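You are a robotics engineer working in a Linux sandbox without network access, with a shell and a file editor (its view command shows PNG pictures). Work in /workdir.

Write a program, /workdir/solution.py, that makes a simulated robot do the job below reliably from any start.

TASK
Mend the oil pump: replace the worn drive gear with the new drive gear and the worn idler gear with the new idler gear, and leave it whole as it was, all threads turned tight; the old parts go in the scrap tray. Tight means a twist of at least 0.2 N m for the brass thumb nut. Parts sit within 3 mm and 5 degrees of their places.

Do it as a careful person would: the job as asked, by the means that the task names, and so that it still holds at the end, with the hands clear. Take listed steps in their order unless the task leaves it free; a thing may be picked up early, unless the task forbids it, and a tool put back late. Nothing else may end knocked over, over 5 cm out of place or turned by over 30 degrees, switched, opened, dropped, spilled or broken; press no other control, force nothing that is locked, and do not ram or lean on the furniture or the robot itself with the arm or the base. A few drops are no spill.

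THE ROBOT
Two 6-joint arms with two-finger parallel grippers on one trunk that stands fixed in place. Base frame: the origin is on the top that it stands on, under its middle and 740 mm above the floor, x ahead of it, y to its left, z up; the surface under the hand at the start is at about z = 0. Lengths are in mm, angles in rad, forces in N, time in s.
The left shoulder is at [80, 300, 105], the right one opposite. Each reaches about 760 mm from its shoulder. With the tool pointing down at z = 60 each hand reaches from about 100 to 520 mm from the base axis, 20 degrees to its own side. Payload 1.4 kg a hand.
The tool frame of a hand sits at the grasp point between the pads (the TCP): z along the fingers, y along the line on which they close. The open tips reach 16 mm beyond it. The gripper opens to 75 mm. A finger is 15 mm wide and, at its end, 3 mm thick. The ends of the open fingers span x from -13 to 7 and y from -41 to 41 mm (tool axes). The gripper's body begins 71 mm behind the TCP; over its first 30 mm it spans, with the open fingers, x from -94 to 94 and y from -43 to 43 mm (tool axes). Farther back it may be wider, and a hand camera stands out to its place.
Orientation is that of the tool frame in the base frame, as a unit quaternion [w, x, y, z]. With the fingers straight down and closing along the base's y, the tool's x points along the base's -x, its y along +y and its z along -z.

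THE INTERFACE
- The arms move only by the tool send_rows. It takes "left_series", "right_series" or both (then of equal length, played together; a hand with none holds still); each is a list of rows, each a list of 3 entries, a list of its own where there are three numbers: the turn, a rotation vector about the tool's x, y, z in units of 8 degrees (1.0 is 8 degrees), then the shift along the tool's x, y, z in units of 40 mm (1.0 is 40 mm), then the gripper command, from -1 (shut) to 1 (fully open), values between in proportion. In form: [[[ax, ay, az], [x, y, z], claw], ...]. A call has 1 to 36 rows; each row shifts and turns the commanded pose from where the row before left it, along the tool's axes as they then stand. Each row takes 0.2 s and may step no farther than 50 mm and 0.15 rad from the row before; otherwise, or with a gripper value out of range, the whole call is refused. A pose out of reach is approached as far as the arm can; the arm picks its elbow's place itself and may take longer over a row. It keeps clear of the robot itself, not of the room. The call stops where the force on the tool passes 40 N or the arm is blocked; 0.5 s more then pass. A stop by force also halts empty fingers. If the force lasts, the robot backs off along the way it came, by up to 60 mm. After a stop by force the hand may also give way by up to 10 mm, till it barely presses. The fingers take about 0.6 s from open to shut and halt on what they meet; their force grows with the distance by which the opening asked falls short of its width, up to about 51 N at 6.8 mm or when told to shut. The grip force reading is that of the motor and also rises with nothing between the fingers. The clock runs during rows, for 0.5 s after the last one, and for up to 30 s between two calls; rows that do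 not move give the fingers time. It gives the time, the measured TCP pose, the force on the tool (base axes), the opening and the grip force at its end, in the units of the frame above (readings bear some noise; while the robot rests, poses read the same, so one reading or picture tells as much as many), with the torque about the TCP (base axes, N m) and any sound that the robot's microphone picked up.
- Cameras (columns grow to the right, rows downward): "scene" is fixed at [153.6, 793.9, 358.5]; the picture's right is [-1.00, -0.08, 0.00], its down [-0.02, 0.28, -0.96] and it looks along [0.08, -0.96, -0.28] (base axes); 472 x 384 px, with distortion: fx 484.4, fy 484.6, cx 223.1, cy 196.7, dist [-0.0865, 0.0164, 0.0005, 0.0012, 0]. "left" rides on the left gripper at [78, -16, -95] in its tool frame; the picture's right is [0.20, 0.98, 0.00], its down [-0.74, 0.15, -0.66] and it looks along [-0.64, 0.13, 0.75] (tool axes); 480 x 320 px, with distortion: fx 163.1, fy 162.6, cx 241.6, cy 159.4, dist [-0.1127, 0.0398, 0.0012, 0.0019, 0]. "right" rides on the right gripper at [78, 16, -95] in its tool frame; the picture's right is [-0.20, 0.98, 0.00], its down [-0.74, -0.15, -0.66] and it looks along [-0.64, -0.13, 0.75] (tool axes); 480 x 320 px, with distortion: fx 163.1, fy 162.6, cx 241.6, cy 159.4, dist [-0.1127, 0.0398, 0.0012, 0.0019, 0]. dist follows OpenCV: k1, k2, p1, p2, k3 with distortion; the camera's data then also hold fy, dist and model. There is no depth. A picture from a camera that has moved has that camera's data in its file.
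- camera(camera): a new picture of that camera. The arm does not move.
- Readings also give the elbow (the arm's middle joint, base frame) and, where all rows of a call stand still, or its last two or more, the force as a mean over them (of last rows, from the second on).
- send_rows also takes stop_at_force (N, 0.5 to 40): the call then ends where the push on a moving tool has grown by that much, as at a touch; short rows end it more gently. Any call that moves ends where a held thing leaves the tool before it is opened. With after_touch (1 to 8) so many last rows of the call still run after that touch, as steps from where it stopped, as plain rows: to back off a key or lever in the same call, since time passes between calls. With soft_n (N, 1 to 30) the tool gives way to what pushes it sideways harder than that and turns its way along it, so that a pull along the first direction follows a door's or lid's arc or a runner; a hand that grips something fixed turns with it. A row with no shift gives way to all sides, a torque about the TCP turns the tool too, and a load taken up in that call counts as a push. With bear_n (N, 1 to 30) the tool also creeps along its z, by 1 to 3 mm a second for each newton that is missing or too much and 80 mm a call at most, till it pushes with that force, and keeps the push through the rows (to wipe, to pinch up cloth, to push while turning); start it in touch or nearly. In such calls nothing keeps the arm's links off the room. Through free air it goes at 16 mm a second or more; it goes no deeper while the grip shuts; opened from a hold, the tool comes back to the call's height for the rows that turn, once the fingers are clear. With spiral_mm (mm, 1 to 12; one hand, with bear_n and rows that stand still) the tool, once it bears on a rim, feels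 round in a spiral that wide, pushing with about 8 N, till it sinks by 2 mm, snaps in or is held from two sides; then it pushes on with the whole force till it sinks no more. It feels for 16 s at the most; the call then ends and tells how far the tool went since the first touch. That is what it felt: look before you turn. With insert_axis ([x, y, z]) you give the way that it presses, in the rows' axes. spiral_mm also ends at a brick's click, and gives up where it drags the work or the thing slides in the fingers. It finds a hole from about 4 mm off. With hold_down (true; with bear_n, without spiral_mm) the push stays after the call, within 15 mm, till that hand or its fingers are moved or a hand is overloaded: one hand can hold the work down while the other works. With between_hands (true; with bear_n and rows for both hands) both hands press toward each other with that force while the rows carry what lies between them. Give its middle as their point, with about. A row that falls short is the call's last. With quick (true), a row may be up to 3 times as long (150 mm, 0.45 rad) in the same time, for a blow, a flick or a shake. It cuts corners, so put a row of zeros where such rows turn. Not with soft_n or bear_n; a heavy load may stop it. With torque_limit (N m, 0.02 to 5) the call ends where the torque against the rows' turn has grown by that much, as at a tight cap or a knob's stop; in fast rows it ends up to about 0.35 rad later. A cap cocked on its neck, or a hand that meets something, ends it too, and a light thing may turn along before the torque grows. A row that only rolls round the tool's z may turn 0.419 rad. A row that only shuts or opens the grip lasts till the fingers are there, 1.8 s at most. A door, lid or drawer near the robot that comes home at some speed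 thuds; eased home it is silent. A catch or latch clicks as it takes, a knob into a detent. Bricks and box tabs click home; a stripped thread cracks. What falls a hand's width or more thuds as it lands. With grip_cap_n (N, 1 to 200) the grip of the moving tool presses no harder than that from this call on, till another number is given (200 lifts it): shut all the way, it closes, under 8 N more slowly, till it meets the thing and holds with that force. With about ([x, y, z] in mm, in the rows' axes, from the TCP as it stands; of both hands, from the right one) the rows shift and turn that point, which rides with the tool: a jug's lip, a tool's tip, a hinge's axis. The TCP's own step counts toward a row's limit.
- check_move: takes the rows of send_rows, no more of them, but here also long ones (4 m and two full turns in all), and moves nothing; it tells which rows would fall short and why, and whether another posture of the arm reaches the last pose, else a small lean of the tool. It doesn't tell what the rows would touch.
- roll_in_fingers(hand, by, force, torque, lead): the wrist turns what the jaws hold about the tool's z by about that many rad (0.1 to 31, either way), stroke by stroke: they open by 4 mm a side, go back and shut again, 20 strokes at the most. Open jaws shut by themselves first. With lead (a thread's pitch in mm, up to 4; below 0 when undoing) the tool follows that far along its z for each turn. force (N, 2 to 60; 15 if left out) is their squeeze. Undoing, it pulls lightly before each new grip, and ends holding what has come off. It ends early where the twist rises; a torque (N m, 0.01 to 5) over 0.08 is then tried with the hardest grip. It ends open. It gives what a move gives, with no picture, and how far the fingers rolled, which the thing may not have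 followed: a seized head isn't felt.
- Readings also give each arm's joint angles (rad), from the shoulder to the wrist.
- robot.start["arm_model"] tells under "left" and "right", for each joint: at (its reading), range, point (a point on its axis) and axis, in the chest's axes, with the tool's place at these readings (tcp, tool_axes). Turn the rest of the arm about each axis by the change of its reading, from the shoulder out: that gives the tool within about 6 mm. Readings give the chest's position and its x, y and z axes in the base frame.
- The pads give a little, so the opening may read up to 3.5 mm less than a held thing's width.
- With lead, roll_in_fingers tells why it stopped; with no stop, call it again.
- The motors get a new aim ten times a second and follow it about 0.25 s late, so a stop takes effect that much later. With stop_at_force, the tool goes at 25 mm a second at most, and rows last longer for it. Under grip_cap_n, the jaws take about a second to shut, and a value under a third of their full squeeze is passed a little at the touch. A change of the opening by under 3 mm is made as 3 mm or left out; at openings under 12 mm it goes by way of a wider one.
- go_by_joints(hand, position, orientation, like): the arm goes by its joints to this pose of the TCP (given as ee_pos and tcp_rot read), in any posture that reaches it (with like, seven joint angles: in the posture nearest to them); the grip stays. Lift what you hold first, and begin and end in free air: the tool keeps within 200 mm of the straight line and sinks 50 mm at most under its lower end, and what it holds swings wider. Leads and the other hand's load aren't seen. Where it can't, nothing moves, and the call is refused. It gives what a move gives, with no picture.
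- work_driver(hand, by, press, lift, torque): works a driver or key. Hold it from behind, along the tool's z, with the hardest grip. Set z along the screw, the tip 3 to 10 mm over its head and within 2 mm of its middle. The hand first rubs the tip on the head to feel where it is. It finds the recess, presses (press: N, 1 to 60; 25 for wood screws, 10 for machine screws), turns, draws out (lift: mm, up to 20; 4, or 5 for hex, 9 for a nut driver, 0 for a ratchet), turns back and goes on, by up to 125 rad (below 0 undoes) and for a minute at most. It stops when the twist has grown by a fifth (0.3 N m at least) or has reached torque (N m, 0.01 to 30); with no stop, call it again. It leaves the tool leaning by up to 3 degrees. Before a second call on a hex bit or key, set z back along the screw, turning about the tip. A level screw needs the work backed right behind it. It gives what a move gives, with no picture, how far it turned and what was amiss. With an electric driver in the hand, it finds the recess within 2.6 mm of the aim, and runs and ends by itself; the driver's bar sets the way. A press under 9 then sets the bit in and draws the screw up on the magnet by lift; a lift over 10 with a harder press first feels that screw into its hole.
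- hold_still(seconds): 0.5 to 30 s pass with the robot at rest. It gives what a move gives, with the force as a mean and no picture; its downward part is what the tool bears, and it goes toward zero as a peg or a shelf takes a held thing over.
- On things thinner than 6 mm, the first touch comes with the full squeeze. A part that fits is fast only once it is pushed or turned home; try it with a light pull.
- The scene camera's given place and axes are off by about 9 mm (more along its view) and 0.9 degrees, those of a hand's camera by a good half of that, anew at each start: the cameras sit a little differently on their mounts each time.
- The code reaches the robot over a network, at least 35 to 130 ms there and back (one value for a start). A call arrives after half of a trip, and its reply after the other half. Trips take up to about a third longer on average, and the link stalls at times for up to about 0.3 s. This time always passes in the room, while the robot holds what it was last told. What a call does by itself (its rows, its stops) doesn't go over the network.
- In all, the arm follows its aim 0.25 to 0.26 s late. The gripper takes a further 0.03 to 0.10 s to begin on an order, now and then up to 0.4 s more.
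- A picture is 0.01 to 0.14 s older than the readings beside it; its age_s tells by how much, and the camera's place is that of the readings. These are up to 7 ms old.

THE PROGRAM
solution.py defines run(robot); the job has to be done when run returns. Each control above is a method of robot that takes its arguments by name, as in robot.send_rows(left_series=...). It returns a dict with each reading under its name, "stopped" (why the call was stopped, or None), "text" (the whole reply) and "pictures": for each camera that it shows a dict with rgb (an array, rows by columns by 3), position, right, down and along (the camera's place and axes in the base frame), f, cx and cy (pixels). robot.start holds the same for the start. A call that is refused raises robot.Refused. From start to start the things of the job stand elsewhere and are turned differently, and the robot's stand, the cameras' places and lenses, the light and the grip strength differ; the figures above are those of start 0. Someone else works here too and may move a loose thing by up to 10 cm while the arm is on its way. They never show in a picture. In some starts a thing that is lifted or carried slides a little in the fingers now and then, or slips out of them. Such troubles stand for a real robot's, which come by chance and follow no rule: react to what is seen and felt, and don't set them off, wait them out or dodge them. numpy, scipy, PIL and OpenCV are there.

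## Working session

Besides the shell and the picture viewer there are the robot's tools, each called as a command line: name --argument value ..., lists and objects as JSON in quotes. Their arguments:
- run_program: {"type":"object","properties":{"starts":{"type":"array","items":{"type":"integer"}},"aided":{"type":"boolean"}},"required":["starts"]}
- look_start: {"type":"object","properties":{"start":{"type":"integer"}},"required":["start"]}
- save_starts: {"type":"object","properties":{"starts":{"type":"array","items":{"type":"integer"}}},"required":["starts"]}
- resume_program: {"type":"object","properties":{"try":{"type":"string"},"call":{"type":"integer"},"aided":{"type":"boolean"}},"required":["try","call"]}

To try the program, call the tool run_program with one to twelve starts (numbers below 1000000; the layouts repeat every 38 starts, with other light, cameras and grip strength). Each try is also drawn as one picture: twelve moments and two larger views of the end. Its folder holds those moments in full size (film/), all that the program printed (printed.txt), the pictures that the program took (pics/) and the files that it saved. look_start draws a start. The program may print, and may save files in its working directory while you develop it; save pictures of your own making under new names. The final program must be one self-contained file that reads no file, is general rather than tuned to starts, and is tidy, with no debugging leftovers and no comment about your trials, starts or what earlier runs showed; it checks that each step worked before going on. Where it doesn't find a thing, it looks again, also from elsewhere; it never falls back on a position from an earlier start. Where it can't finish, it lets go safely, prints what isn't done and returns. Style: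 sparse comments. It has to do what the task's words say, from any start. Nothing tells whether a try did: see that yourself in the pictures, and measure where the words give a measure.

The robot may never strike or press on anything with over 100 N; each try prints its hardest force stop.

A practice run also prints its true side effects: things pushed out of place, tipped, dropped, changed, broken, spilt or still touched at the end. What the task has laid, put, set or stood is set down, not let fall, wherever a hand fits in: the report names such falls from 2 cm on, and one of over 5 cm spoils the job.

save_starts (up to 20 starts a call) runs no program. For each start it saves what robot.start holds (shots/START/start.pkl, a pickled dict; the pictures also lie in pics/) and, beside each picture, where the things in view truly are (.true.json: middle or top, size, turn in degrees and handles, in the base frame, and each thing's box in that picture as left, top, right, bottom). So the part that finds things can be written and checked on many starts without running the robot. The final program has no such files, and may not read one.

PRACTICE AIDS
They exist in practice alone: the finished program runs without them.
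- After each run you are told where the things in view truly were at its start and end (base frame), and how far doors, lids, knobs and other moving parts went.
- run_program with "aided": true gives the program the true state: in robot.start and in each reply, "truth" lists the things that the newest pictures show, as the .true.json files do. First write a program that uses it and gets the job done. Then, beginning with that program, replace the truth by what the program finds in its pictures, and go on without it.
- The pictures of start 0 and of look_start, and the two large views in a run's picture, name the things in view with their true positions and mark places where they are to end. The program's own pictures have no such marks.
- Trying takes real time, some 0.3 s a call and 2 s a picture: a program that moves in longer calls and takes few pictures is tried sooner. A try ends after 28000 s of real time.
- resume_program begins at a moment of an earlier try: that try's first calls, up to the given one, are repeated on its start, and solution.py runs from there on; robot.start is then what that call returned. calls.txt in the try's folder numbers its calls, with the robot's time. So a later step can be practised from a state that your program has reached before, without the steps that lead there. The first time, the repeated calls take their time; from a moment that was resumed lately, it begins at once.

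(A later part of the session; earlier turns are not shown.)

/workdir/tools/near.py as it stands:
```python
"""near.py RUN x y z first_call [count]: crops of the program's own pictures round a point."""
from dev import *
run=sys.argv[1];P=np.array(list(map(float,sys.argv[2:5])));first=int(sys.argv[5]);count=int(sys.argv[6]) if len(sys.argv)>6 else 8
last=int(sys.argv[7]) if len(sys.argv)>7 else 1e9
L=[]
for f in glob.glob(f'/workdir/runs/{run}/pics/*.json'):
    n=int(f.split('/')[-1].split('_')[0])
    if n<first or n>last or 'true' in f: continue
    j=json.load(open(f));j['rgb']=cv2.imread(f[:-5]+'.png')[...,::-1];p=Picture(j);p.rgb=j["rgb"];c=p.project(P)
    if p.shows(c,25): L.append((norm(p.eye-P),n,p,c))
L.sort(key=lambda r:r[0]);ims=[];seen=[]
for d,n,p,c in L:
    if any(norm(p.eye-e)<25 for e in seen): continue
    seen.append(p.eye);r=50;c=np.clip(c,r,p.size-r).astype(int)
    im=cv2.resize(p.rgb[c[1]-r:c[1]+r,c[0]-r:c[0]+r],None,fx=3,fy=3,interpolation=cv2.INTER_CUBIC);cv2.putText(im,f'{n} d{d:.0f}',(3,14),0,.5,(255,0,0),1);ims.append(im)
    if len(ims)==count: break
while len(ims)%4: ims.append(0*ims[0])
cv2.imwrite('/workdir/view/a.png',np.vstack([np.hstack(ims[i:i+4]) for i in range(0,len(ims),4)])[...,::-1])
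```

```bash
cd /workdir && cat src/i_handling.py
```

```text
# ---------------------------------------------------------------- taking and putting

LEANS = (0.0, 0.2, 0.4)
ANY_LEAN = (0.0, 0.3, -0.3, 0.6, -0.6, 0.7, 0.8, -0.8)


def turned_to(held, tilt):
    """The axes of a held thing once the tool leans from straight down just so far that the thing has this tilt."""
    axes = DOWN @ held[:3, :3]
    return rot(unit(np.cross(axes[:, 2], UP) + [0, 1e-6, 0]) * (tilt_of(axes) - tilt)) @ axes


def pinched(held, hold):
    """A thing's pose in the tool once the pads have centred it and, if it was only a little off, set it straight."""
    point, axis = apply(held, hold.height * UP), held[:3, 2]
    off = (axis[1] - np.clip(axis[1], -0.02, 0.02)) * (abs(axis[1]) < 0.2)
    return frame(point * [1, 0, 1], rot(np.cross(axis, [0, -off, 0]))) @ frame(-point) @ held


def cheapest(options):
    """The pair (cost, choice) of least cost; the choice is None if all are endless."""
    return min([(np.inf, None), *options], key=by_score)


class Handling(Finding):
    """Takes loose things up and sets them down."""

    def grasp_cost(self, thing, pose, grasp, backs=(3, 22)):
        tool = thing.tool(grasp, pose)
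        if clearance(carried(tool, hand_balls(grasp.hold.width + 4)), placed(thing.parts, pose)) < 0:
            return np.inf
        tools = [shifted(thing.tool(grasp, pose, back), max(-thing.floor(pose), 0) * UP) for back in backs]
        cost = self.cost(grasp.arm, tools, grasp.hold.opening, self.shapes(thing))
        if cost < np.inf:
            cost += 5 * self.screened(apply(pose, thing.cloud[::4]), tool @ grasp.arm.mount)
        return cost + abs(grasp.lean) + 0.4 * grasp.rise + 2 * abs(grasp.roll) + 4 * abs(grasp.skew)

    def allowed(self, thing, grasp):
        """Close by the robot, its own check has the last word on a grasp."""
        arm = grasp.arm
        if not self.cramped(arm, arm.solve(thing.tool(grasp))):
            return True
        self.use(arm)
        return arm.allows([thing.tool(grasp, back=back) for back in (90, 45, 20, self.leeway / 4 - 2)])

    def grasps(self, thing, pose, arms, leans, manners, allowed=lambda thing, grasp: True):
        """The ways (cost, grasp) to take a thing at a pose, best first."""
        found = []
        for way in itertools.product(arms, thing.turns(pose), leans):
            best = np.inf, None
            for grasp in (Grasp(*way, *manner) for manner in manners):
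                if best[0] > 3 + abs(grasp.lean):
                    cost = self.grasp_cost(thing, pose, grasp) + thing.setback(grasp, pose)
                    if cost < best[0] and allowed(thing, grasp):
                        best = cost, grasp
            found.append(best)
        return sorted((pair for pair in found if pair[1]), key=by_score)

    def at_hand(self, thing, leans, hold):
        """The ways to take a thing where it is."""
        return self.grasps(thing, thing.pose, self.arms, leans, list(thing.manners(hold, self.leeway)), self.allowed)

    def choose(self, thing, ways, after):
        """The grasp that suits best, with after(arm, the thing's pose in the tool) as the cost of what follows."""
        best, tried = (np.inf, None), set()
        for cost, grasp in ways:
            sort = grasp.arm, grasp.lean, grasp.turn * (len(thing.turns(thing.pose)) == 2)
            if sort not in tried and cost < best[0] - 0.5:
                tried.add(sort)
                best = cheapest([best, (cost + after(grasp.arm, inv(thing.tool(grasp)) @ thing.pose), grasp)])
        return best[1]

    def close_on(self, thing, grasp):
        """Brings the open fingers round a thing, looking on the way, and shuts them."""
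        arm = grasp.arm
        thing.failed.append((arm, thing.tool(grasp)))
        self.travel(arm, thing.tool(grasp, back=45))
        arm.grip(grasp.hold.opening)
        self.sight(arm, thing, 8)
        if self.grasp_cost(thing, thing.pose, grasp, [7]) == np.inf:
            raise Trouble(f"the {thing.name} needs another grasp")
        arm.relax()
        self.must(arm, arm.move(thing.tool(grasp, back=24), 8))
        self.sight(arm, thing, 4)
        for slack in np.array([1, 1.3, 1.8]) * (1.5 if thing.tilted else 1):
            arm.settle(thing.tool(grasp), (1.5 if thing.anchor is self.survey else 1.2) * slack, PINCH)
            self.sight(arm, thing, 2)
            if (np.abs(apply(inv(arm.pose) @ thing.tool(grasp), PINCH) - PINCH) < np.array([2, 3, 2.5]) * slack).all():
                break
        else:
            raise Trouble(f"cannot bring the fingers round the {thing.name}")
        self.must(arm, arm.grip(0.0))
        if abs(arm.width - grasp.hold.width + 0.5) > 3.5:
            self.miss(thing, f"the fingers did not close on the {thing.name}")
        thing.hold, thing.failed = grasp.hold, []

    def lift(self, arm, thing, height):
        """Lifts the thing that the fingers have closed on."""
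        arm.origin, anchor = arm.pose, thing.anchor
        thing.set(arm.pose @ pinched(inv(arm.pose) @ thing.pose, thing.hold), arm)
        arm.load, thing.misses = thing.weight, []
        done = arm.move(shifted(arm.pose, height * (UP if anchor or self.on_pump(thing) else self.way_up(arm))), 5)
        self.must(arm, True)
        if not done or anchor is self.survey and arm.pose[2, 3] - arm.origin[2, 3] < height - 9:
            self.let_go(arm, anchor, 30)
            raise Trouble(f"the {thing.name} is stuck")
        self.sight_held(arm.look())

    def take(self, thing, grasp):
        height = max(36, DECK + 8 - thing.floor(thing.pose)) if self.on_pump(thing) else 36 + 6 * thing.tilted
        self.close_on(thing, grasp)
        self.lift(grasp.arm, thing, height)
        return grasp.arm

    def fetch(self, thing, after, leans=LEANS, any_way_up=False):
        """Takes a thing up with a grasp that suits what follows. If there is none, rights it or hands it over."""
        @lru_cache
        def suits(arm, turn):
            tools = [thing.tool(Grasp(arm, turn, lean, thing.holds[0]), np.eye(4)) for lean in leans]
            return any(after(arm, inv(tool)) < np.inf for tool in tools)

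        for _ in range(7):
            if thing.lost:
                self.find(thing)
            if thing.tilted:
                grasp = any_way_up and self.choose(thing, self.at_hand(thing, ANY_LEAN[:5], thing.holds[-1]), after)
            else:
                grasp = self.choose(thing, self.at_hand(thing, leans, thing.holds[0]), after)
            if grasp:
                return self.take(thing, grasp)
            self.improve(thing, lambda arm, turn: suits(arm, turn * (thing.kind == "cover")), leans)
        raise Trouble(f"cannot get the {thing.name} ready")

    def improve(self, thing, suits=lambda arm, turn: True, leans=LEANS):
        """Moves a thing to where it is better for a grasp that suits: more upright, or else turned, or nearer."""
        takers = [arm for arm in self.arms if suits(arm, 0.0) or suits(arm, np.pi)]
        at_hand = lru_cache(self.at_hand)
        plans = [(LEANS, 0.0, takers), (ANY_LEAN, 0.0, self.arms)]
        if thing.tilted:
            plans = [(ANY_LEAN, stage, arms) for stage in rad(thing.stages)
                     for arms in ([takers, self.arms] if len(takers) == 1 and stage < 0.5 else [self.arms])]
        for first, stage, arms in plans:
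            def then(pose):
                if stage < 0.5:
                    pose = upright(pose[:3, 3] * [1, 1, 0], yaw_of(pose))
                ways = self.grasps(thing, pose, arms, leans[:2] if stage < 0.5 else (0.7,), [thing.holds[:1]])
                costs = [cost for cost, grasp in ways if arms is self.arms or suits(grasp.arm, grasp.turn)]
                return costs[0] if costs else np.inf if stage < 0.5 else 20

            def placing(arm, held):
                return self.placing(thing, arm, held, stage, [arm] + [each for each in arms if arm not in arms], then)

            ways = at_hand(thing, first, thing.holds[-1 if stage else 0])
            grasp = self.choose(thing, ways, lambda arm, held: placing(arm, held)[0])
            if grasp:
                arm = self.take(thing, grasp)
                return self.put(arm, placing(arm, thing.local)[1])
        thing.failed, self.leeway = [], min(self.leeway + 8, 24)
        self.set_leaflet_back(thing)
        self.miss(thing, f"cannot reach the {thing.name}")

    def placing(self, thing, arm, held, tilt, arms, then=lambda pose: 0.0):
        """The cost and the pose of the best way to set a held thing down on the bench at a tilt."""
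        axes = turned_to(held, tilt)
        tool = thing.resting(np.zeros(3), axes) @ inv(held)
        if (carried(tool, hand_balls(OPEN)) @ [0, 0, 1, -1]).min() < 0:
            return np.inf, None
        (spots, space), shapes, best = self.spots(thing, arms), self.shapes(thing), (np.inf, None)
        opening = min(thing.holds[-1].opening + 12, OPEN)
        for rank, spot in enumerate(spots):
            options = []
            for turn in np.arange(-1.8, 1.9, 0.45):
                yaw = arm.bearing(spot) + turn + np.pi / 2 - np.arctan2(*tool[1::-1, 1])
                pose = thing.resting(spot, spin(yaw) @ axes)
                cells = ((apply(pose, thing.cloud) - BENCH[0, 0])[:, :2] / CELL).round().astype(int)
                free = space[tuple(cells.clip(0, np.array(space.shape) - 1).T)].min()
                tools = [shifted(pose @ inv(held), z * UP) for z in (1, 30)]
                if free > 6:
                    options.append((self.cost(arm, tools, opening, shapes) + 20 / free + 0.2 * rank, pose))
            for cost, pose in sorted(options, key=by_score)[:4]:
                if cost < best[0] - 1:
                    best = cheapest([best, (cost + then(pose), pose)])
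            if best[0] < np.inf and rank >= 2:
                break
        return best

    def park(self, arm):
        """Sets the held thing down on the bench, upright if the grasp allows, or else back where it was."""
        thing = self.held_by(arm)
        poses = (self.placing(thing, arm, thing.local, tilt, [arm])[1] for tilt in rad(thing.stages))
        self.put(arm, next((pose for pose in poses if pose is not None), arm.origin @ thing.local))

    def put(self, arm, pose, anchor=None):
        """Sets the held thing down at a pose, feeling for what it is to stand on."""
        thing = self.held_by(arm)
        if pose is None:
            raise Trouble(f"no place to set the {thing.name} down")

        def tool(rise):
            return shifted(pose @ inv(thing.local), rise * UP)

        self.plain &= apart(pose[:3, 3]) > 6
        self.travel(arm, tool(36))
        self.sight_held(arm.look())
        self.must(arm, arm.move(tool(10), 8))
        for depth in (8, 14, 20, 26):
            self.must(arm, arm.press([tool(-depth)], 3))
            if thing.pose[2, 3] - pose[2, 3] + depth > 5:
                break
        self.let_go(arm, anchor, 40)
        if not thing.tilted:
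            self.sight(arm, thing, 4)
        elif anchor is None:
            thing.lose()

    def let_go(self, arm, anchor, rise):
        thing, arm.load = self.held_by(arm), 0.0
        arm.relax()
        thing.set(thing.pose, anchor)
        arm.grip(min(thing.hold.opening + 12 * (anchor is None), OPEN))
        self.must(arm, arm.move(shifted(arm.pose, rise * UP), 6))
```

```bash
cd /workdir && cat src/j_job.py
```

```text
# ---------------------------------------------------------------- the job

TURNING = BY_RIM._replace(opening=41.0)


class Job(Handling):
    """The steps of the repair, each tried again after a mishap."""

    TRIES = 20

    def __init__(self, robot):
        super().__init__(robot)
        self.nuts = [Thing("thumb nut", "nut", yellow, frame([0, y, NUT_SEAT])) for y in STUDS]
        self.cover = Thing("cover", "cover", grey, frame([0, 0, DECK]))
        self.worn, self.new = ([Thing(f"{state} {kind} gear", kind, hue, frame([0, y, GEAR_SEAT]))
                                for kind, y in BORES.items()] for state, hue in (("worn", rusty), ("new", grey)))
        self.worn[0].seat = self.worn[0].seat @ upright([0, 0, 0], TOOTH / 2)
        self.things += [*self.nuts, self.cover, *self.worn, *self.new]

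    def steps(self):
        return ([("find the pump, the tray and the new gears", self.take_stock, None)]
                + [("unscrew a thumb nut", self.unscrew, nut) for nut in self.nuts]
                + [("take the cover off", self.uncover, self.cover)]
                + [(f"scrap the {gear.name}", self.scrap, gear) for gear in self.worn]
                + [(f"fit the {gear.name}", self.fit_gear, gear) for gear in self.new]
                + [("put the cover on", self.fit_cover, self.cover)]
                + [("screw a thumb nut tight", self.screw_on, nut) for nut in self.nuts]
                + [("see that the pump is whole", self.inspect, None)])

    def work(self):
        steps = self.steps()
        while steps and self.attempt(*steps[0]):
            steps.pop(0)
        self.attempt("clear the hands", self.withdraw, None)
        print("Not done: " + "; ".join(step[0] for step in steps) if steps else "The pump is mended.")

    def attempt(self, title, step, thing):
        self.leeway = 0.0
        for again in range(self.TRIES):
            try:
                if again:
                    self.recover()
                step(thing)
                return True
            except Exception as trouble:  # also a refused call, or a fit that breaks down
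                print(f"Trying to {title}: {trouble}")
                if isinstance(trouble, Missing):
                    break
        return False

    def recover(self):
        """Frees the working hand: it sets down what it holds, and rises."""
        arm = self.active
        if arm and self.held_by(arm):
            thing = self.held_by(arm)
            self.park(arm)
            thing.lose()
        elif arm:
            arm.grip(min(max(arm.width + 14, arm.opening), OPEN))
            arm.move(shifted(arm.pose, max(130 - arm.pose[2, 3], 0) * self.way_up(arm)), 10)

    def withdraw(self, _):
        self.recover()
        if self.active:
            self.cross(self.active, self.home(self.active))

    def inspect(self, _):
        for nut in self.nuts:
            if not self.seated(nut):
                self.screw_on(nut)
        self.check_down([self.cover, *self.nuts], self.look_at(self.survey.pose[:3, 3] + DECK * UP, 3, 170))

    def check_down(self, things, shots):
        """Goes on only if the shots show these things down in their places in the pump."""
        for shot in shots:
            self.sight_pump(shot, *things)
        for thing in things:
            fit = fit_edges(thing.pose, [view_of(shot, thing.parts, self.shapes(thing)) for shot in shots],
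                            spread_of([1, 1, 3], 1.5))
            if fit.support < 0.4 or norm(gap(self.survey.pose @ thing.seat, fit.pose)[:3]) > 2.5:
                thing.set(fit.pose, self.survey)
                raise Trouble(f"the {thing.name} is not down in its place")

    def take_stock(self, _):
        if not self.survey:
            for arm in self.arms:
                self.must(arm, arm.move(pointing([250, arm.chain.foot[1], 160], 0, -0.1)))
            for arm in self.arms:
                self.use(arm)
                if arm.find_mount() < 0.6:
                    print(f"The {arm.side} camera shows its fingers poorly.")
            shots = self.look_round()
            self.survey = survey_pump(self.arms, shots)
            if not self.survey:
                raise Trouble("cannot find the pump")
            for thing in (*self.nuts, self.cover, *self.worn):
                thing.set(self.survey.pose @ thing.seat, self.survey)
            self.leaflet = find_leaflet(shots)
            self.fixtures = POLE + [shape for pose in self.leaflet for shape in placed(LEAFLET, pose)]
            self.plain = (in_all(shots, 2, texture) < 0.45) & (in_all(shots, 2, colour) < 0.5)
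            self.busy = blobs(in_all(shots, 15, texture), 14)
            self.search([self.tray], shots)
            self.search(self.new, shots)
        for things in ([self.tray], self.new):
            if any(thing.lost for thing in things):
                self.find(*(thing for thing in things if thing.lost))
        self.sort_gears()

    def sort_gears(self):
        """Swaps the new gears' names if their shafts show that they were mixed up."""
        drive, idler = self.new
        long = [gear.signs[0].max() - gear.signs[1].max() for gear in self.new]
        mixed = long[0] < max(long[1], -0.1) and self.survey not in (drive.anchor, idler.anchor)
        if mixed:
            for key in ("anchor", "local", "lost", "hold"):
                vars(drive)[key], vars(idler)[key] = vars(idler)[key], vars(drive)[key]
            drive.signs, idler.signs = np.zeros((2, 2, 2))
        return mixed

    def cleared(self, thing):
        """Whether a thing is out of the pump. If it has come to lie on the pump, it is first moved away."""
        for _ in range(4):
            if thing.lost:
                self.find(thing)
            if thing.anchor is self.survey or not self.on_pump(thing):
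                return thing.anchor is not self.survey
            self.improve(thing)
        raise Trouble(f"cannot get the {thing.name} off the pump")

    # ------------------------------------------------------------ nuts

    def strokes(self, arm, nut):
        """The widest range of headings through which an arm can turn a nut on its stud."""
        seat, shapes = self.survey.pose @ nut.seat, self.shapes(nut)
        headings = arm.bearing(seat[:3, 3]) + np.arange(-2.2, 2.3, 0.2)
        costs = [self.cost(arm, [nut.tool(Grasp(arm, heading, 0, TURNING), seat, z) for z in (1, 16)],
                           TURNING.opening, shapes) for heading in headings]
        runs = [[heading for heading, _ in run] for fine, run in
                itertools.groupby(zip(headings, costs), lambda pair: pair[1] < 4) if fine]
        run = max(runs, key=len, default=[0.0])
        spare = max(run[-1] - run[0] - 3.6, 0) / 2
        return run[0] + spare, run[-1] - spare

    def arc(self, arm, nut, start, end, rise=0.0, rate=0.35):
        """Joint readings that roll the hand about a nut on its stud, from one heading to another."""
        path = [None]
        for share in np.linspace(0, 1, int(abs(end - start) / rate) + 2)[1:]:
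            grasp = Grasp(arm, start + share * (end - start), 0, TURNING)
            path.append(arm.solve(nut.tool(grasp, back=share * rise), path[-1]))
        return path[1:]

    def regrip(self, arm, nut, start, end, closed=0.0):
        arm.relax()
        path = self.arc(arm, nut, start, end, rate=0.4)
        self.must(arm, arm.follow([TURNING.opening, *path, path[-1], closed], ease=False, quick=True))
        if abs(arm.width - TURNING.width + 0.5) > 3.5:
            raise Trouble("the fingers did not close on the nut")

    def comes_off(self, arm):
        """A light pull on the nut in the fingers."""
        before = arm.pose
        self.must(arm, arm.press([shifted(before, 9 * UP)], 4))
        return arm.pose[2, 3] - before[2, 3] > 2.8

    def unscrew(self, nut):
        if self.cleared(nut):
            return
        ranges = {arm: self.strokes(arm, nut) for arm in self.arms}
        arm = max(self.arms, key=lambda each: np.ptp(ranges[each]) - each.reach(nut.pose[:3, 3]) / 150)
        low, high = ranges[arm]
        if high - low < 0.7:
            raise Trouble("no room to turn the nut")
        self.close_on(nut, Grasp(arm, (low + high) / 2, 0.0, TURNING))
        start, rise = (low + high) / 2, PITCH / (2 * np.pi)
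        for _ in range(int(14 / rise / (high - low))):
            self.must(arm, arm.follow(self.arc(arm, nut, start, high, (high - start) * rise), quick=True))
            nut.local = shifted(nut.local, (high - start) * rise * UP)
            if nut.local[2, 3] > NUT_SEAT + 5.5 and self.comes_off(arm):
                nut.local = shifted(nut.local, 6 * UP)
                self.lift(arm, nut, 18)
                return self.park(arm)
            start = low
            nut.local[2, 3] = min(nut.local[2, 3], STUD_TOP - 1.5)
            self.regrip(arm, nut, high, low)
        raise Trouble("the nut does not come off")

    def start_nut(self, nut):
        """Sets a nut on its stud and turns it till the thread holds. Returns the arm."""
        def after(arm, held):
            return 6 - np.ptp(self.strokes(arm, nut)) if np.ptp(self.strokes(arm, nut)) > 1.5 else np.inf

        arm = self.fetch(nut, after, (0.0,))
        low, high = self.strokes(arm, nut)

        def held():
            return shifted(nut.local, [nearer, 0, 0])

        def tool(z, heading=high, shift=0):
            yaw = yaw_of(pointing([0, 0, 0], heading) @ nut.local)
            return upright(apply(self.survey.pose, [0, nut.seat[1, 3], z]) + shift, yaw) @ inv(held())

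        nearer = 0.0
        self.travel(arm, tool(118))
        self.look_over(arm)
        arm.relax()
        for nearer in (1.0, 2.8, -0.8, 1.0, -2.8):  # a picture tells poorly how far the nut is from the camera
            self.must(arm, arm.move(tool(107), 8))
            self.look_over(arm)
            shift = arm.settle(tool(100), 0.7, held()[:3, 3])
            self.must(arm, arm.press([tool(91, high, shift)]))
            path = [arm.q]
            for heading in np.linspace(high, low, int((high - low) / 0.14) + 2)[1:]:
                path.append(arm.solve(tool(91.5, heading, shift), path[-1]))
            self.must(arm, arm.follow(path[1:], ease=False))
            if not self.comes_off(arm):
                arm.load, height = 0.0, STUD_TOP - 2 - PITCH * (high - low) / (2 * np.pi)
                nut.set(self.survey.pose @ frame([0, nut.seat[1, 3], height]), self.survey)
                arm.relax()
                return arm
            self.must(arm, arm.move(tool(107, low), 8))
        raise Trouble("the nut does not take the thread")

    def screw_on(self, nut):
        if nut.lost:
            self.find(nut)
        if nut.anchor is self.survey and self.over_seat(nut)[2, 3] < -3.5:  # only upside down does its rim sit so low
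            nut.signs = np.array([[0, 2.0], [0, 2.0]])
            self.unscrew(nut)
        if nut.anchor is self.survey:
            arm = max(self.arms, key=lambda each: np.ptp(self.strokes(each, nut)))
            low, high = self.strokes(arm, nut)
            self.close_on(nut, Grasp(arm, low, 0.0, TURNING))
        else:
            arm = self.start_nut(nut)
            low, high = self.strokes(arm, nut)
        sink = PITCH * (high - low) / (2 * np.pi)
        for _ in range(int(12 / sink)):
            self.regrip(arm, nut, low, high, TURNING.width - 4.5)  # so light that the pads slip once the nut is down
            self.must(arm, arm.follow(self.arc(arm, nut, high, low, -sink, 0.25), ease=False, quick=True))
            nut.local[2, 3] = max(nut.local[2, 3] - sink, NUT_SEAT)
            down = arm.twist > 0.13 or nut.local[2, 3] == NUT_SEAT
            if down and self.tighten(arm, nut, low, min(low + 1.5, high)):
                return
        raise Trouble("the nut does not come tight")

    def tighten(self, arm, nut, low, high):
        """Turns a nut on in small steps till the twist is well over what is asked."""
        self.regrip(arm, nut, low, high)
        twists = []
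        for q in self.arc(arm, nut, high, low, rate=0.1):
            self.must(arm, arm.follow([q], ease=False))
            twists.append(arm.twist)
            if twists[-1] > 0.45 or len(twists) > 3 and min(twists[-4:]) > 0.33:
                print(f"A thumb nut is tight: the twist reads {twists[-1]:.2f} N m.")
                arm.grip(TURNING.opening)
                self.must(arm, arm.move(shifted(arm.pose, 25 * UP), 8))
                nut.local = nut.seat.copy()
                return True
        return False

    # ------------------------------------------------------------ cover and gears

    def look_over(self, arm):
        shot = self.sight_pump(arm.look())
        self.sight_held(shot)
        if shot.support < 0.3:
            raise Trouble(f"the {arm.side} camera cannot make out the pump")

    def over_seat(self, thing):
        """A held thing's pose from its seat."""
        return inv(self.survey.pose @ thing.seat) @ thing.pose

    def seated(self, thing):
        """Whether a thing is in its place in the pump. Looks for it if it is lost."""
        if thing.lost:
            self.find(thing)
        return thing.anchor is self.survey and norm(self.over_seat(thing)[:3, 3]) < 2.5

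    def uncover(self, cover):
        if not self.cleared(cover):
            self.park(self.fetch(cover, lambda arm, held: self.placing(cover, arm, held, 0.0, [arm])[0]))

    def scrap(self, gear):
        def placing(arm, held):
            options, shapes = [], self.shapes(gear)
            axes = turned_to(held, 0.0 if tilt_of(DOWN @ held[:3, :3]) < 0.5 else np.pi / 2)
            heading = np.arctan2(*(axes @ held[:3, :3].T)[1::-1, 1]) - np.pi / 2
            for x, y, turn in itertools.product((-30, 30), (-18, 18), (-0.8, 0, 0.8)):
                place = apply(self.tray.pose, [x, y, 4])
                pose = gear.resting(place, spin(arm.bearing(place) + turn - heading) @ axes)
                room = clearance(carried(pose, gear.dots),
                                 [shape for other in self.worn if other.anchor is self.tray for shape in other.shapes])
                wall = (np.abs(apply(inv(self.tray.pose) @ pose, gear.cloud)[:, :2]) - (62, 52)).max()
                cost = self.cost(arm, [pose @ inv(held)], 54 if axes[2, 2] < 0.9 else 35, shapes)
                options.append((cost + (40 - room) / 5 + max(wall, 0), pose))
            return cheapest(options)

        if self.tray.lost:
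            self.find(self.tray)
        if gear.lost:
            self.find(gear)
        if gear.anchor is not self.tray:
            arm = self.fetch(gear, lambda arm, held: placing(arm, held)[0], any_way_up=True)
            pose = placing(arm, gear.local)[1]
            if pose is not None:
                self.travel(arm, shifted(pose @ inv(gear.local), 80 * UP))
                self.sight(arm, self.tray, 10)
            self.put(arm, placing(arm, gear.local)[1], self.tray)

    def fit_gear(self, gear):
        """Puts a gear in tipped, so that one side of the pocket's rim guides it, with its teeth in the other's gaps."""
        out = np.array([0, np.sign(gear.seat[1, 3]), 0])
        mates = [yaw_of(other.local) for other in self.new if other.anchor is self.survey and other is not gear]
        phase = TOOTH / 2 - sum(mates)

        def tool(held, yaw, z, aside=0.0, tip=0.0):
            face = frame([0, gear.seat[1, 3], DECK + z] + aside * out, rot(np.cross(UP, out) * tip) @ spin(yaw))
            return self.survey.pose @ face @ frame(-STUB * UP) @ inv(held)

        def best_yaw(arm, held):
            ways = [(yaw, [tool(held, yaw, 6, -4, 0.105), tool(held, yaw, -10), tool(held, yaw, -20)])
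                    for yaw in phase + TOOTH * np.arange(10)]
            return min((self.cost(arm, way, BY_SHAFT.opening, self.shapes(gear)), yaw) for yaw, way in ways)

        if self.seated(gear):
            return
        arm = self.fetch(gear, lambda arm, held: best_yaw(arm, held)[0])
        if self.sort_gears():
            raise Trouble("this is the other gear")
        yaw, shift = best_yaw(arm, gear.local)[1], np.zeros(3)

        def at(*place):
            return shifted(tool(gear.local, yaw + twist, *place), shift)

        twist = 0.0
        self.travel(arm, at(55))
        self.look_over(arm)
        self.must(arm, arm.move(at(25), 10))
        arm.relax()
        self.look_over(arm)
        for twist in (0.0, 0.0, 0.08, -0.08, 0.16, -0.16, 0.3):
            shift = np.zeros(3)
            self.must(arm, arm.move(at(14, -4, 0.105), 6))
            self.look_over(arm)
            shift = arm.settle(at(6, -4, 0.105), 1.2, apply(gear.local, STUB * UP)) * [1, 1, 0.5]
            self.must(arm, arm.press([at(-2.5, -4, 0.105)]))
            self.must(arm, arm.press([at(-3.5, 4, 0.105)], 1.5))
            self.must(arm, arm.press([at(-10, 1.5)], 1.5))
            if self.over_seat(gear)[2, 3] < 20:
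                self.must(arm, arm.press([at(-31)], 3))
            arm.relax()
            if self.over_seat(gear)[2, 3] < 3:
                self.look_over(arm)
                turned = yaw_of(self.over_seat(gear))
                self.let_go(arm, self.survey, 30)
                gear.local = gear.seat @ upright([0, 0, 0], turned)
                return
            self.must(arm, arm.move(at(8), 4))
        raise Trouble(f"the {gear.name} does not go in")

    def fit_cover(self, cover):
        def tool(held, z):
            return self.survey.pose @ frame(z * UP) @ inv(held)

        def after(arm, held):
            return self.cost(arm, [tool(held, z) for z in (DECK + 3, 108)], OPEN, self.shapes(cover))

        if self.seated(cover):
            return
        arm = self.fetch(cover, after)
        self.travel(arm, tool(cover.local, 125))
        self.look_over(arm)
        arm.relax()
        for _ in range(6):
            self.must(arm, arm.move(tool(cover.local, 113), 5))
            self.look_over(arm)
            shift = arm.settle(tool(cover.local, 106), 0.7, cover.local[:3, 3])
            self.must(arm, arm.press([shifted(tool(cover.local, 90), shift)]))
            if self.over_seat(cover)[2, 3] < 25:
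                self.must(arm, arm.press([shifted(tool(cover.local, DECK - 6), shift)], 3))
            arm.relax()
            if self.over_seat(cover)[2, 3] < 8:  # the fingertips may reach the housing first
                self.let_go(arm, self.survey, 45)
                cover.local = cover.seat.copy()
                return self.check_down([cover], [arm.look()])
        raise Trouble("the cover does not go on")


def run(robot):
    Job(robot).work()
```

```bash
cd /workdir && cat tools/replay.py; cat exp/y_state.py | head -80; cat tools/dev.py; cat tools/mcw.py
```

```text
"""Offline replay of an unaided try: ideal moves, the recorded picture nearest to each look."""
from dev import *
import dev
Workplace.leeway=0.0
class Fake:
    Refused=RuntimeError
    def __init__(s,run):
        s.start=pickle.load(open(f"/workdir/shots/{run.split('start')[1]}/start.pkl",'rb'));s.pics=[];s.cursor=0;s.lo,s.hi=0,1e9
        for f in sorted(glob.glob(f'/workdir/runs/{run}/pics/*.json'),key=lambda f:int(f.split('/')[-1].split('_')[0])):
            n,side=f.split('/')[-1][:-5].split('_')[:2]
            if int(n) and side in SIDES:
                j=json.load(open(f));j['rgb']=cv2.imread(f[:-5]+'.png')[...,::-1]
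                u,_,v=np.linalg.svd(np.array([j['right'],j['down'],j['along']]).T);s.pics.append((int(n),side,j,frame(j['position'],u@v)))
def send(a,steps,spare=2,**k):
    for x in steps:
        if np.isscalar(x): a.opening=a.width=x
        else: a.q=a.goal
    a.reply=dict(a.reply,stopped=None);return True
def shot_of(a,i):
    n,side,j,pose=a.robot.pics[i];shot=Shot(j);shot.rgb=j['rgb'];shot.n=n
    want=shot.pose@inv(a.given_mount);a.q=a.chain.solve(want,a.q if norm(gap(a.chain.pose(a.q),want)[3:])<.6 else None,-0.1);return shot.taken(a)
def look(a):
    r=a.robot;want=a.chain.pose(a.q)@a.given_mount
    d=[norm(gap(want,p)*[1,1,1,150,150,150])+(abs(i-r.cursor)>0)*6+min(abs(i-r.cursor),20)*.2+1e6*(side!=a.side or not r.lo<=n<=r.hi) for i,(n,side,j,p) in enumerate(r.pics)]
    i=int(np.argmin(d));r.cursor=i+1;shot=shot_of(a,i);shot.off=d[i];return shot
Arm.send,Arm.look,Arm.relax=send,look,lambda a:None
def crop_of(p,P,r=45,k=3,edges=None):
    c=np.clip(p.project(P),r,p.size-r).astype(int);box=(c[0]-r,c[1]-r,c[0]+r,c[1]+r);pts=[]
    if edges is not None and len(edges):
        px,n=edges.in_picture(p);a=agreement(p,px,n);pts=[(px[a>.3],(0,255,0)),(px[a<=.3],(255,0,0))]
    return zoom(dict(rgb=(255*(p.rgb/255.)**.7).astype(np.uint8)),box,k,pts)
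def save(rows,name='a'):
    w=max(len(r) for r in rows);cv2.imwrite(f'/workdir/view/{name}.png',np.vstack([np.hstack(r+[0*r[0]]*(w-len(r))) for r in rows])[...,::-1])
CASES=[]
o_judge,o_id=dev.judge,Finding.identify
def judge(thing,poses,shots,others):
    r=o_judge(thing,poses,shots,others);CASES.append((thing,poses,shots,others,r))
    print('   judge',thing.name,[s.n for s in shots],'off',[round(s.off) for s in shots],f'spare {r[0]:.2f}','like',np.round([likeness(p,view_of(s,thing.parts,others)) for p,s in zip(poses,shots)],2),
          apply(r[2],thing.middle).round(0),'tilt',round(np.degrees(tilt_of(r[2]))),r[3].ravel());return r
dev.judge=judge
def identify(j,wanted,place):
    print(' identify',place);return o_id(j,wanted,place)
Finding.identify=identify
from dbg import *
def rebuild(rec,start):
    S=pickle.load(open(f'/workdir/exp/state_{start}.pkl','rb'));rec.start=pickle.load(open(f'/workdir/shots/{start}/start.pkl','rb'))
    j=Job(rec);STATE['job']=j;r=rec.hold_still(seconds=.5)
    for a,m in zip(j.arms,S['mounts']): a.note(r);a.mount=m;a.goal=a.q;a.opening=a.width;a.relax()
    j.survey=Survey(j.arms,np.eye(4));j.survey.state,j.survey.spread=S['state'],S['spread'];j.survey.publish()
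    j.fixtures+=[(LEAFLET[0][0],p) for p in S['leaf']];j.plain,j.busy=S['plain'],S['busy'];j.tray.set(S['tray'])
    for g in j.new: g.set(j.survey.pose@g.seat,j.survey)
    for g,x in zip(j.worn,(-30,30)): g.set(j.tray.pose@frame([x,0,4]),j.tray)
    j.active=max(j.arms,key=lambda a:norm(a.q-j.home(a)));return j
wrap_m(Handling,'allowed',lambda r,t,j,thing,g:r and t>.1 and log('  allowed',r,g.arm.side,round(g.turn,1),g.lean,g.rise,g.roll,g.skew))
@guarded
def run(rec):
    S=pickle.load(open('/workdir/exp/state_1072.pkl','rb'));j=rebuild(rec,1072);first=4
    for g,p in zip(j.new,S['new']): g.set(p)
    for n,p in zip(j.nuts,([155,-81],[155,-2])): n.set(upright([*p,0]))
    j.cover.set(upright([373,-294,0],rad(156+90)));j.worn[1].set(j.survey.pose@j.worn[1].seat,j.survey)
    j.worn[0].set(S['gear']);j.worn[0].lose()
    STATE['k']=first-1;steps=j.steps()[first:8];j.steps=lambda:steps
    Job.__getstate__=lambda s:{k:v for k,v in s.__dict__.items() if k!='steps'}
    j.work()
import sys;sys.path.insert(0,'/workdir/tools')
import vt,pickle,glob,json
from vt import sheet,load,zoom,qR,ortho,circ
for f in sorted(glob.glob('/workdir/src/*.py')): exec(compile(open(f).read(),f,'exec'))
np.set_printoptions(precision=2,suppress=True,linewidth=190)
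DEG=np.array([1,1,1,57.296,57.296,57.296])
sys.path.insert(0,'/workdir/exp')
def data(run): return pickle.load(open(glob.glob(f'/workdir/runs/{run}*/data.pkl')[0] if 'start' not in run else glob.glob(f'/workdir/runs/{run}/data.pkl')[0],'rb'))
def pic_of(s):
    p=Picture(dict(s['raw'],rgb=s['rgb']),s['pose'].copy());p.rgb=s['rgb'];p.hand=[(Finger if getattr(a,'__name__','')=='Finger' else a,b) for a,b in s['hand']];return p
def crop(s,centre,r=60,k=3,pts=()):
    p=pic_of(s);c=p.project(centre)
    c=np.clip(c,[r,r],p.size-r)
    return zoom(dict(rgb=p.rgb),(c[0]-r,c[1]-r,c[0]+r,c[1]+r),k,[(p.project(P),col) for P,col in pts])
class _R:
    def __init__(s,st): s.start=st
def survey(run):
    import sol
    d=data(run);old,T=pickle.load(open(glob.glob(f'/workdir/runs/{run}/arms.pkl')[0],'rb'))
    arms={}
    for s,o in old.items():
        a=Arm.__new__(Arm);a.__dict__.update(o.__dict__);c=Chain.__new__(Chain);c.__dict__.update(o.chain.__dict__);a.chain=c;arms[s]=a
    shots=[]
    for s in d['shots']:
        a=arms[s['side']];a.q,a.width=s['q'],s['width']
        p=Shot(dict(s['raw'],rgb=s['rgb']),s['pose']).taken(a);o=arms['left' if s['side']=='right' else 'right']
        p.robot=np.vstack([a.links(a.q),o.links(o.solve(pointing([250 if o.side=='right' else 200,o.chain.foot[1],160],0,-.1)))]);shots.append(p)
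    return arms,shots,{k[0]:v for k,v in T.items()}
RUNS=sorted(p.split('/')[-1] for p in glob.glob('/workdir/runs/02[89]_*'))
def ready(run):
    arms,shots,T=survey(run)
    for p in shots: p.free=p.uncovered(np.vstack([p.robot,carried(p.tool,hand_balls(p.width))]))
    S=survey_pump(list(arms.values()),shots)
    return arms,shots,T,S
def top(a,lo,hi,marks=(),k=2):
    im=np.nan_to_num((a-lo)/(hi-lo)).clip(0,1)*255
    im=np.dstack([im]*3) if im.ndim==2 else im
    im=cv2.resize(im.astype(np.uint8),None,fx=k,fy=k,interpolation=cv2.INTER_NEAREST)
    for (x,y),col in marks: cv2.circle(im,(int(((y-BENCH[0,0,1])/CELL+.5)*k),int(((x-BENCH[0,0,0])/CELL+.5)*k)),7*k,col,1)
    return np.ascontiguousarray(im[::-1,::-1])
def overlay(s,parts,pose,others=(),r=36,k=5,both=True):
    p=pic_of(s);e=view_of(p,parts,others)[1](pose).moved(pose);px,n=e.in_picture(p);a=agreement(p,px,n)
    c=p.project(apply(pose,np.vstack([q.cloud for q,_ in parts]).mean(0)));c=np.clip(c,[r,r],p.size-r).astype(int);box=(c[0]-r,c[1]-r,c[0]+r,c[1]+r)
    d=dict(rgb=(255*(p.rgb/255.)**.7).astype(np.uint8))
    o=zoom(d,box,k,[(px[a>.3],(0,255,0)),(px[a<=.3],(255,0,0))])
    return np.hstack([zoom(d,box,k),o]) if both else o
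def context(s,*skip):
    o=list(POLE)+(placed(PUMP,s['pump']) if s['pump'] is not None else [])
    for n,k,pose,lost,anc in s['things']:
        if not lost and n not in skip: o+=placed(KINDS[k].parts,pose)
    return o
"""mcw.py seed n steps: how often the planner copes with a part that has rolled up against something."""
from mc import *
Arm.allows=lambda a,p:True;Workplace.use=lambda j,a:None
rng=np.random.default_rng(int(sys.argv[1]));runs=[f.split('/')[-2] for f in sorted(glob.glob('/workdir/runs/04[2-6]_*/ck_9.pkl'))]
BOARD=Shape([(np.array([[16,0],[205,0],[150,270],[153,270.]])[[0,1,3,2]],-212,212,None)])
def rolled(j,t):
    walls={'leaf':[(BOARD,p) for s,p in j.fixtures[1:]],'tray':j.tray.shapes,'pump':placed(PUMP,j.survey.pose),'pole':j.fixtures[:1],
           'part':sum([x.shapes for x in j.things if x is not t and x.anchor is None and not x.lost and x is not j.tray],[])}
    for _ in range(500):
        p=j.survey.pose[:3,3]+np.r_[rng.normal(0,110,2),0];a=rng.uniform(0,6.28);d=np.array([np.cos(a),np.sin(a),0])
        tilt=rng.choice({'nut':[0,90,180],'drive':[90],'idler':[90],'cover':[0]}[t.kind]);yaw=a+rng.choice([-1,1])*np.pi/2
        hit=None
        for s in range(0,220,2):
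            pose=t.resting(p+s*d,spin(yaw)@rot([0,rad(tilt),0]));pts=carried(pose,t.dots)
            near={k:clearance(pts,w) for k,w in walls.items() if w};k=min(near,key=near.get)
            if near[k]<1: hit=k if s else None;break
        if not hit or hit not in sys.argv[4]: continue
        if hit in('leaf','tray','pump') and rng.random()<.7:
            own={'leaf':yaw_of(j.fixtures[1][1]),'tray':yaw_of(j.tray.pose),'pump':yaw_of(j.survey.pose)}[hit]
            yaw=own+np.round((yaw-own)/(np.pi/2))*np.pi/2+rng.normal(0,.12)
            for s in range(s-24,s+50):
                pose=t.resting(p+s*d,spin(yaw)@rot([0,rad(tilt),0]))
                if min(clearance(carried(pose,t.dots),w) for w in walls.values() if w)<.7: break
        if pose[0,3]>20 and not (footprint(placed(t.parts,pose))&j.known([])).any() and not (footprint(placed(t.parts,pose))&footprint(j.tray.shapes,-8)).any(): return pose,tilt,hit
    return None,None,None
tally={}
for i in range(int(sys.argv[2])):
    run=rng.choice(runs);k=int(rng.choice([int(x) for x in sys.argv[3].split(',')]));j=fresh(load(run,k));_,step,t=j.steps()[k]
    j.leaflet=[p@inv(LEAFLET[0][1]) for s,p in j.fixtures[1:]];pose,tilt,hit=rolled(j,t)
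    if pose is None: continue
    log=[];j.leeway=0
    for again in range(4):
        t.set(pose);r,moves=plan(j,t,step);log+=moves
        if r: break
    tally.setdefault((t.kind,hit),[]).append(again+(not r))
    t.set(pose)
    if not r: print(run[9:],k,t.kind,hit,t.place,tilt,round(np.degrees(np.arctan2(*pose[1::-1,2]))),r,again,*[m for m in log if 'cannot reach' not in m][:6],flush=True)
print({k:np.bincount(v,minlength=5).tolist() for k,v in tally.items()})
```

```bash
cd /workdir && cat src/h_finding.py; tail -60 runs/071_start1081/calls.txt | awk '{printf "%s:%s ", $1,$4}'
```

```text
# ---------------------------------------------------------------- keeping track of things

SURE = 0.08


class Finding(Workplace):
    """Corrects what is known by looking, and searches for what is lost."""

    def sight_pump(self, shot, *but):
        """Corrects an arm's readings by a shot of the pump."""
        fitted = [thing for thing in self.things if thing.anchor is self.survey and thing.kind not in GEARS
                  and thing not in but]
        parts = PUMP + [shape for thing in fitted for shape in placed(thing.parts, thing.local)]
        shot.support = self.survey.seek(shot, parts, self.shapes("pump", *fitted))
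        return shot

    def sight(self, arm, thing, doubt):
        """Corrects a thing's pose by a look at it."""
        shot = arm.look()
        if thing.anchor is self.survey or self.on_pump(thing):
            self.sight_pump(shot)
        if thing.anchor is self.survey:
            return
        view = view_of(shot, thing.parts, self.shapes(thing))
        if len(view[1](thing.pose)) < 40:
            return
        best = -np.inf, None
        for phase in thing.phases:
            if best[0] < thing.like + 0.15:
                pose = fit_resting(thing.pose @ phase, view, doubt).pose
                best = max(best, (likeness(pose, view), pose), key=by_score)
        if best[0] < thing.like or self.mistaken(thing, best[1]):
            self.miss(thing, f"the {thing.name} is not where it was")
        thing.set(best[1], thing.anchor)
        self.check_way_up(thing, shot)

    def check_way_up(self, thing, shot):
        thing.signs += end_signs(thing, thing.pose, shot, self.shapes(thing))
        if speak_against(thing.signs, 0.25):
            thing.set(thing.overturned(thing.pose), thing.anchor)
            thing.signs = thing.signs[:, ::-1]
            raise Trouble(f"the {thing.name} is the other way round")

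    def sight_held(self, shot):
        """Corrects a held thing's pose in the fingers."""
        thing = self.held_by(shot.arm)
        self.must(shot.arm, True)
        view, axes = view_of(shot, thing.parts, self.shapes(thing)), np.kron(np.eye(2), shot.tool[:3, :3])
        spread = axes @ spread_of([1.2, 0.5, 0.8], [0.5, 1.2, 1.5]) @ axes.T
        pose = fit_edges(thing.pose, [view], spread, (3, 2, 1.5, 1.5)).pose
        best = likeness(pose, view), pose
        if best[0] < thing.like + 0.3:
            for tip, phase in itertools.product((0, -0.15, 0.15), thing.phases):
                guess = slide(nudged(thing.pose @ phase, axes @ [0, 0, 0, 0, tip, 0]), view, 8)
                pose = fit_edges(guess, [view], axes @ spread_of([2, 0.7, 3], [1, 5, 3]) @ axes.T).pose
                best = max(best, (likeness(pose, view) - 0.08, pose), key=by_score)
        if best[0] > thing.like:
            thing.set(best[1], shot.arm)
        if thing.kind == "nut":
            self.check_way_up(thing, shot)

    def miss(self, thing, why):
        thing.lose()
        raise Trouble(why)

    def find(self, *wanted):
        """Looks for lost things: round where the first was last seen, if anywhere, then all over the bench."""
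        last, finds = wanted[0].place * [1, 1, 0] if wanted[0].pose[:3, 3].any() else None, []
        for aside, least in ((0.0, 0.0), (0.4, -0.025), (-0.4, -0.05), (0.2, -0.07)):
            if last is not None and self.was_over_pump(wanted[0]):
                self.search_pump(wanted[0], last)
            if last is not None and wanted[0].lost:
                finds += self.search(wanted, self.look_at(last, 4, 150, aside), last)
            if any(thing.lost for thing in wanted):
                finds += self.search(wanted, self.look_round(aside), last)
            self.accept(finds, least)
            if not any(thing.lost for thing in wanted):
                return
        raise Missing("cannot find the " + " or the ".join(thing.name for thing in wanted if thing.lost))

    def was_over_pump(self, thing):
        return norm((thing.place - self.survey.pose[:3, 3])[:2]) < 130 and thing.place[2] > 45

    def alike(self, thing):
        """The other things, not lost, that look much the same."""
        return [other for other in self.things if other.hue is thing.hue and other is not thing and not other.lost
                and (other.kind in GEARS) == (thing.kind in GEARS)]

    def taken(self, thing):
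        """The bench's cells at which there is no need to look for a thing."""
        taken = self.known([shape for shape in self.shapes(self.tray) if shape[0] is not PLATE])
        return taken & ~(self.deck() & self.was_over_pump(thing)) | footprint(
            [shape for other in self.alike(thing) for shape in other.shapes if other.anchor is not self.survey])

    def promise(self, thing, shots):
        """A map of the bench that is high where the shots show something like a thing."""
        radius, weight = {"nut": (12, 1), "cover": (40, 2)}.get(thing.kind, (14, 1))
        z, housing = self.levels() + thing.middle[2], placed(PUMP[1:], self.survey.pose)
        hue = 1 - in_all(shots, z, colour, housing) if thing.hue is grey else in_all(shots, z, thing.hue, housing)
        share = in_all(shots, z, texture, housing) * hue * ~self.taken(thing)
        return weight * (blobs(share, radius) - 0.7 * blobs(share, 2.8 * radius))

    def search(self, wanted, shots, last=None):
        """Takes a close look at each place where the shots show something like a wanted thing. Returns the finds."""
        sought = next(thing for thing in wanted if thing.lost)
        if sought is self.tray:
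            self.search_tray(shots)
        if sought is self.tray or len(shots) < 2:
            return []
        score = self.promise(sought, shots)
        score *= (np.min([arm.reach(BENCH) for arm in self.arms], 0) < 540) & (BENCH[..., 0] > -45)
        rank, finds = score * (1 - 0.5 * footprint(self.fixtures, 28)), []
        if last is not None:
            rank *= (1 - 0.6 * self.busy * ~self.deck()) / (1 + (apart(last) / 150) ** 2)
        for place in sought.misses:
            rank *= np.where(apart(place) < 20, 0.4, 1)
        for cell in peaks(rank, 7, 40):
            missing = [thing for thing in wanted if thing.lost]
            if missing and score[cell] > 0.1 and not self.taken(missing[0])[cell]:
                sought.misses.append(BENCH[cell])
                finds += self.identify(missing, BENCH[cell] + self.levels()[cell] * UP)
                self.accept(finds, SURE)
        self.accept(finds, 0.0)
        return finds

    def identify(self, wanted, place):
        """What a close look at a place may show: (likeness to spare, thing, pose, end signs)."""
        thing, shots, others, finds = wanted[0], self.look_at(place, 3), self.shapes(), []
        if len(shots) < 2:
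            return finds
        for shot in shots if norm((place - self.survey.pose[:3, 3])[:2]) < 110 else ():
            self.sight_pump(shot)
        score = self.promise(thing, shots) * (apart(place) < 35)
        cell, = peaks(score, 1, 0)
        rivals = [other.place for other in self.alike(thing) if other.anchor is not self.survey]
        for tilts in thing.tilts if score[cell] > 0.05 else ():
            poses = recognise(thing, BENCH[cell] + self.levels()[cell] * UP, shots, others, tilts, rivals)
            finds += [judge(each, poses, shots, others) for each in wanted]
            if max(row[0] for row in finds) > thing.like / 2:
                break
        return finds

    def accept(self, finds, least):
        for spare, thing, pose, signs in sorted(finds, key=lambda row: -row[0]):
            in_metal = clearance(carried(pose, thing.dots), placed(PUMP[1:], self.survey.pose)) < -7
            if spare > least and thing.lost and not self.mistaken(thing, pose) and not in_metal:
                inside = not self.tray.lost and (
                    np.abs(apply(inv(self.tray.pose) @ pose, thing.middle) - 15 * UP) < (62, 52, 25)).all()
                thing.set(pose, self.tray if inside else None)
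                thing.signs, thing.misses = signs, thing.misses[:-1]

    def search_tray(self, shots):
        for pose in slabs(shots, 15, red, 150, 130)[:1] if shots else ():
            self.tray.set(pose)
            for shot in self.look_at(pose[:3, 3], 1, 135):
                view = view_of(shot, TRAY, self.shapes(self.tray))
                fits = [fit_resting(pose @ upright([0, 0, 0], turn), view, 10) for turn in (0, np.pi / 2)]
                self.tray.set(max(fits, key=lambda fit: fit.support).pose)

    def search_pump(self, thing, near):
        """Looks whether a thing has come to rest in a pocket or on a stud."""
        middle = (near + self.survey.pose[:3, 3]) / 2 + DECK * UP
        views = [view_of(self.sight_pump(shot), thing.parts, self.shapes()) for shot in self.look_at(middle, 2, 150)]
        best = thing.like + 0.1, None
        for (y, z), phase in itertools.product(thing.perches, thing.phases):
            guess = self.survey.pose @ frame([0, y, z]) @ phase
            pose = fit_edges(guess, views, spread_of([0.7, 0.7, 4], [2, 2, 6])).pose
            if views and not self.mistaken(thing, pose):
                best = max(best, (np.mean([likeness(pose, view) for view in views]), pose), key=by_score)
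        if best[1] is not None:
            thing.set(best[1], self.survey)

    def mistaken(self, thing, pose):
        """Whether a known thing that looks much the same is at that pose."""
        place = apply(pose, thing.middle)
        return any(norm((other.place - place) * [1, 1, 0.8]) < thing.spacing for other in self.alike(thing))
961:send_rows 962:camera 963:send_rows 964:send_rows 965:camera 966:send_rows 967:send_rows 968:camera 969:send_rows 970:send_rows 971:camera 972:send_rows 973:send_rows 974:send_rows 975:send_rows 976:camera 977:send_rows 978:send_rows 979:camera 980:send_rows 981:send_rows 982:camera 983:send_rows 984:send_rows 985:camera 986:send_rows 987:send_rows 988:camera 989:send_rows 990:send_rows 991:camera 992:send_rows 993:send_rows 994:camera 995:send_rows 996:send_rows 997:send_rows 998:send_rows 999:camera 1000:send_rows 1001:send_rows 1002:camera 1003:send_rows 1004:send_rows 1005:camera 1006:send_rows 1007:send_rows 1008:camera 1009:send_rows 1010:send_rows 1011:camera 1012:send_rows 1013:send_rows 1014:camera 1015:send_rows 1016:send_rows 1017:camera 1018:send_rows 1019:send_rows 1020:send_rows 
```

save_starts --starts '[1081,1076,1075]'

```text
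shots/1081: start.pkl, pics/000_scene.true.json, pics/000_right.true.json, pics/000_left.true.json
shots/1076: start.pkl, pics/000_scene.true.json, pics/000_right.true.json, pics/000_left.true.json
shots/1075: start.pkl, pics/000_scene.true.json, pics/000_right.true.json, pics/000_left.true.json
```

```bash
cd /workdir/tools && python3 near.py 071_start1081 340 -438 10 800 8; ls /tmp/r*.py; cat /tmp/r4.py; ls /workdir/tools /workdir/exp | tr '\n' ' '
```

```text
/tmp/r1.py
/tmp/r2.py
/tmp/r3.py
/tmp/r4.py
/tmp/r5.py
/tmp/r6.py
/tmp/r7.py
/tmp/r8.py
/tmp/r9.py
import sys;sys.path.insert(0,'/workdir/tools')
from replay import *
j=Job(Fake(sys.argv[1]));lo,hi=int(sys.argv[2]),int(sys.argv[3])
for i,(n,side,_,_) in enumerate(j.robot.pics):
    if lo<=n<=hi:
        a=j.arms[SIDES.index(side)];s=shot_of(a,i);t=a.chain.pose(a.q)
        print(n,side[0],t[:3,3].round(0),'z',t[:3,2].round(2),'y',t[:3,1].round(2),'q',a.q.round(2))
/workdir/exp: __pycache__ dbg.py e1.py final_047.py final_053.py final_062.py final_071.py harness.py kin.py lib0.py lib1.py near.pkl nut_1037.pkl nuts.pkl nuts_j.pkl sol.py state_1020.pkl state_1022.pkl state_1037.pkl state_1041.pkl state_1072.pkl x1.py x10.py x11.py x12.py x13.py x14.py x15.py x16.py x17.py x2.py x3.py x4.py x5.py x6.py x7.py x8.py x9.py y.py y_boss.py y_drop.py y_guard.py y_plain.py y_state.py y_state_old.py  /workdir/tools: build.py carry.py cases.py dev.py ed.py gearcases.py layouts.py lg.py mc.py mcm.py mcw.py mcx.py near.py nuts.py pics.py pulls.py rec.py rec2.py refine.py replay.py sheet.py slips.py stock.py t1.py t2.py table.py track.py verify.py vt.py 
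```

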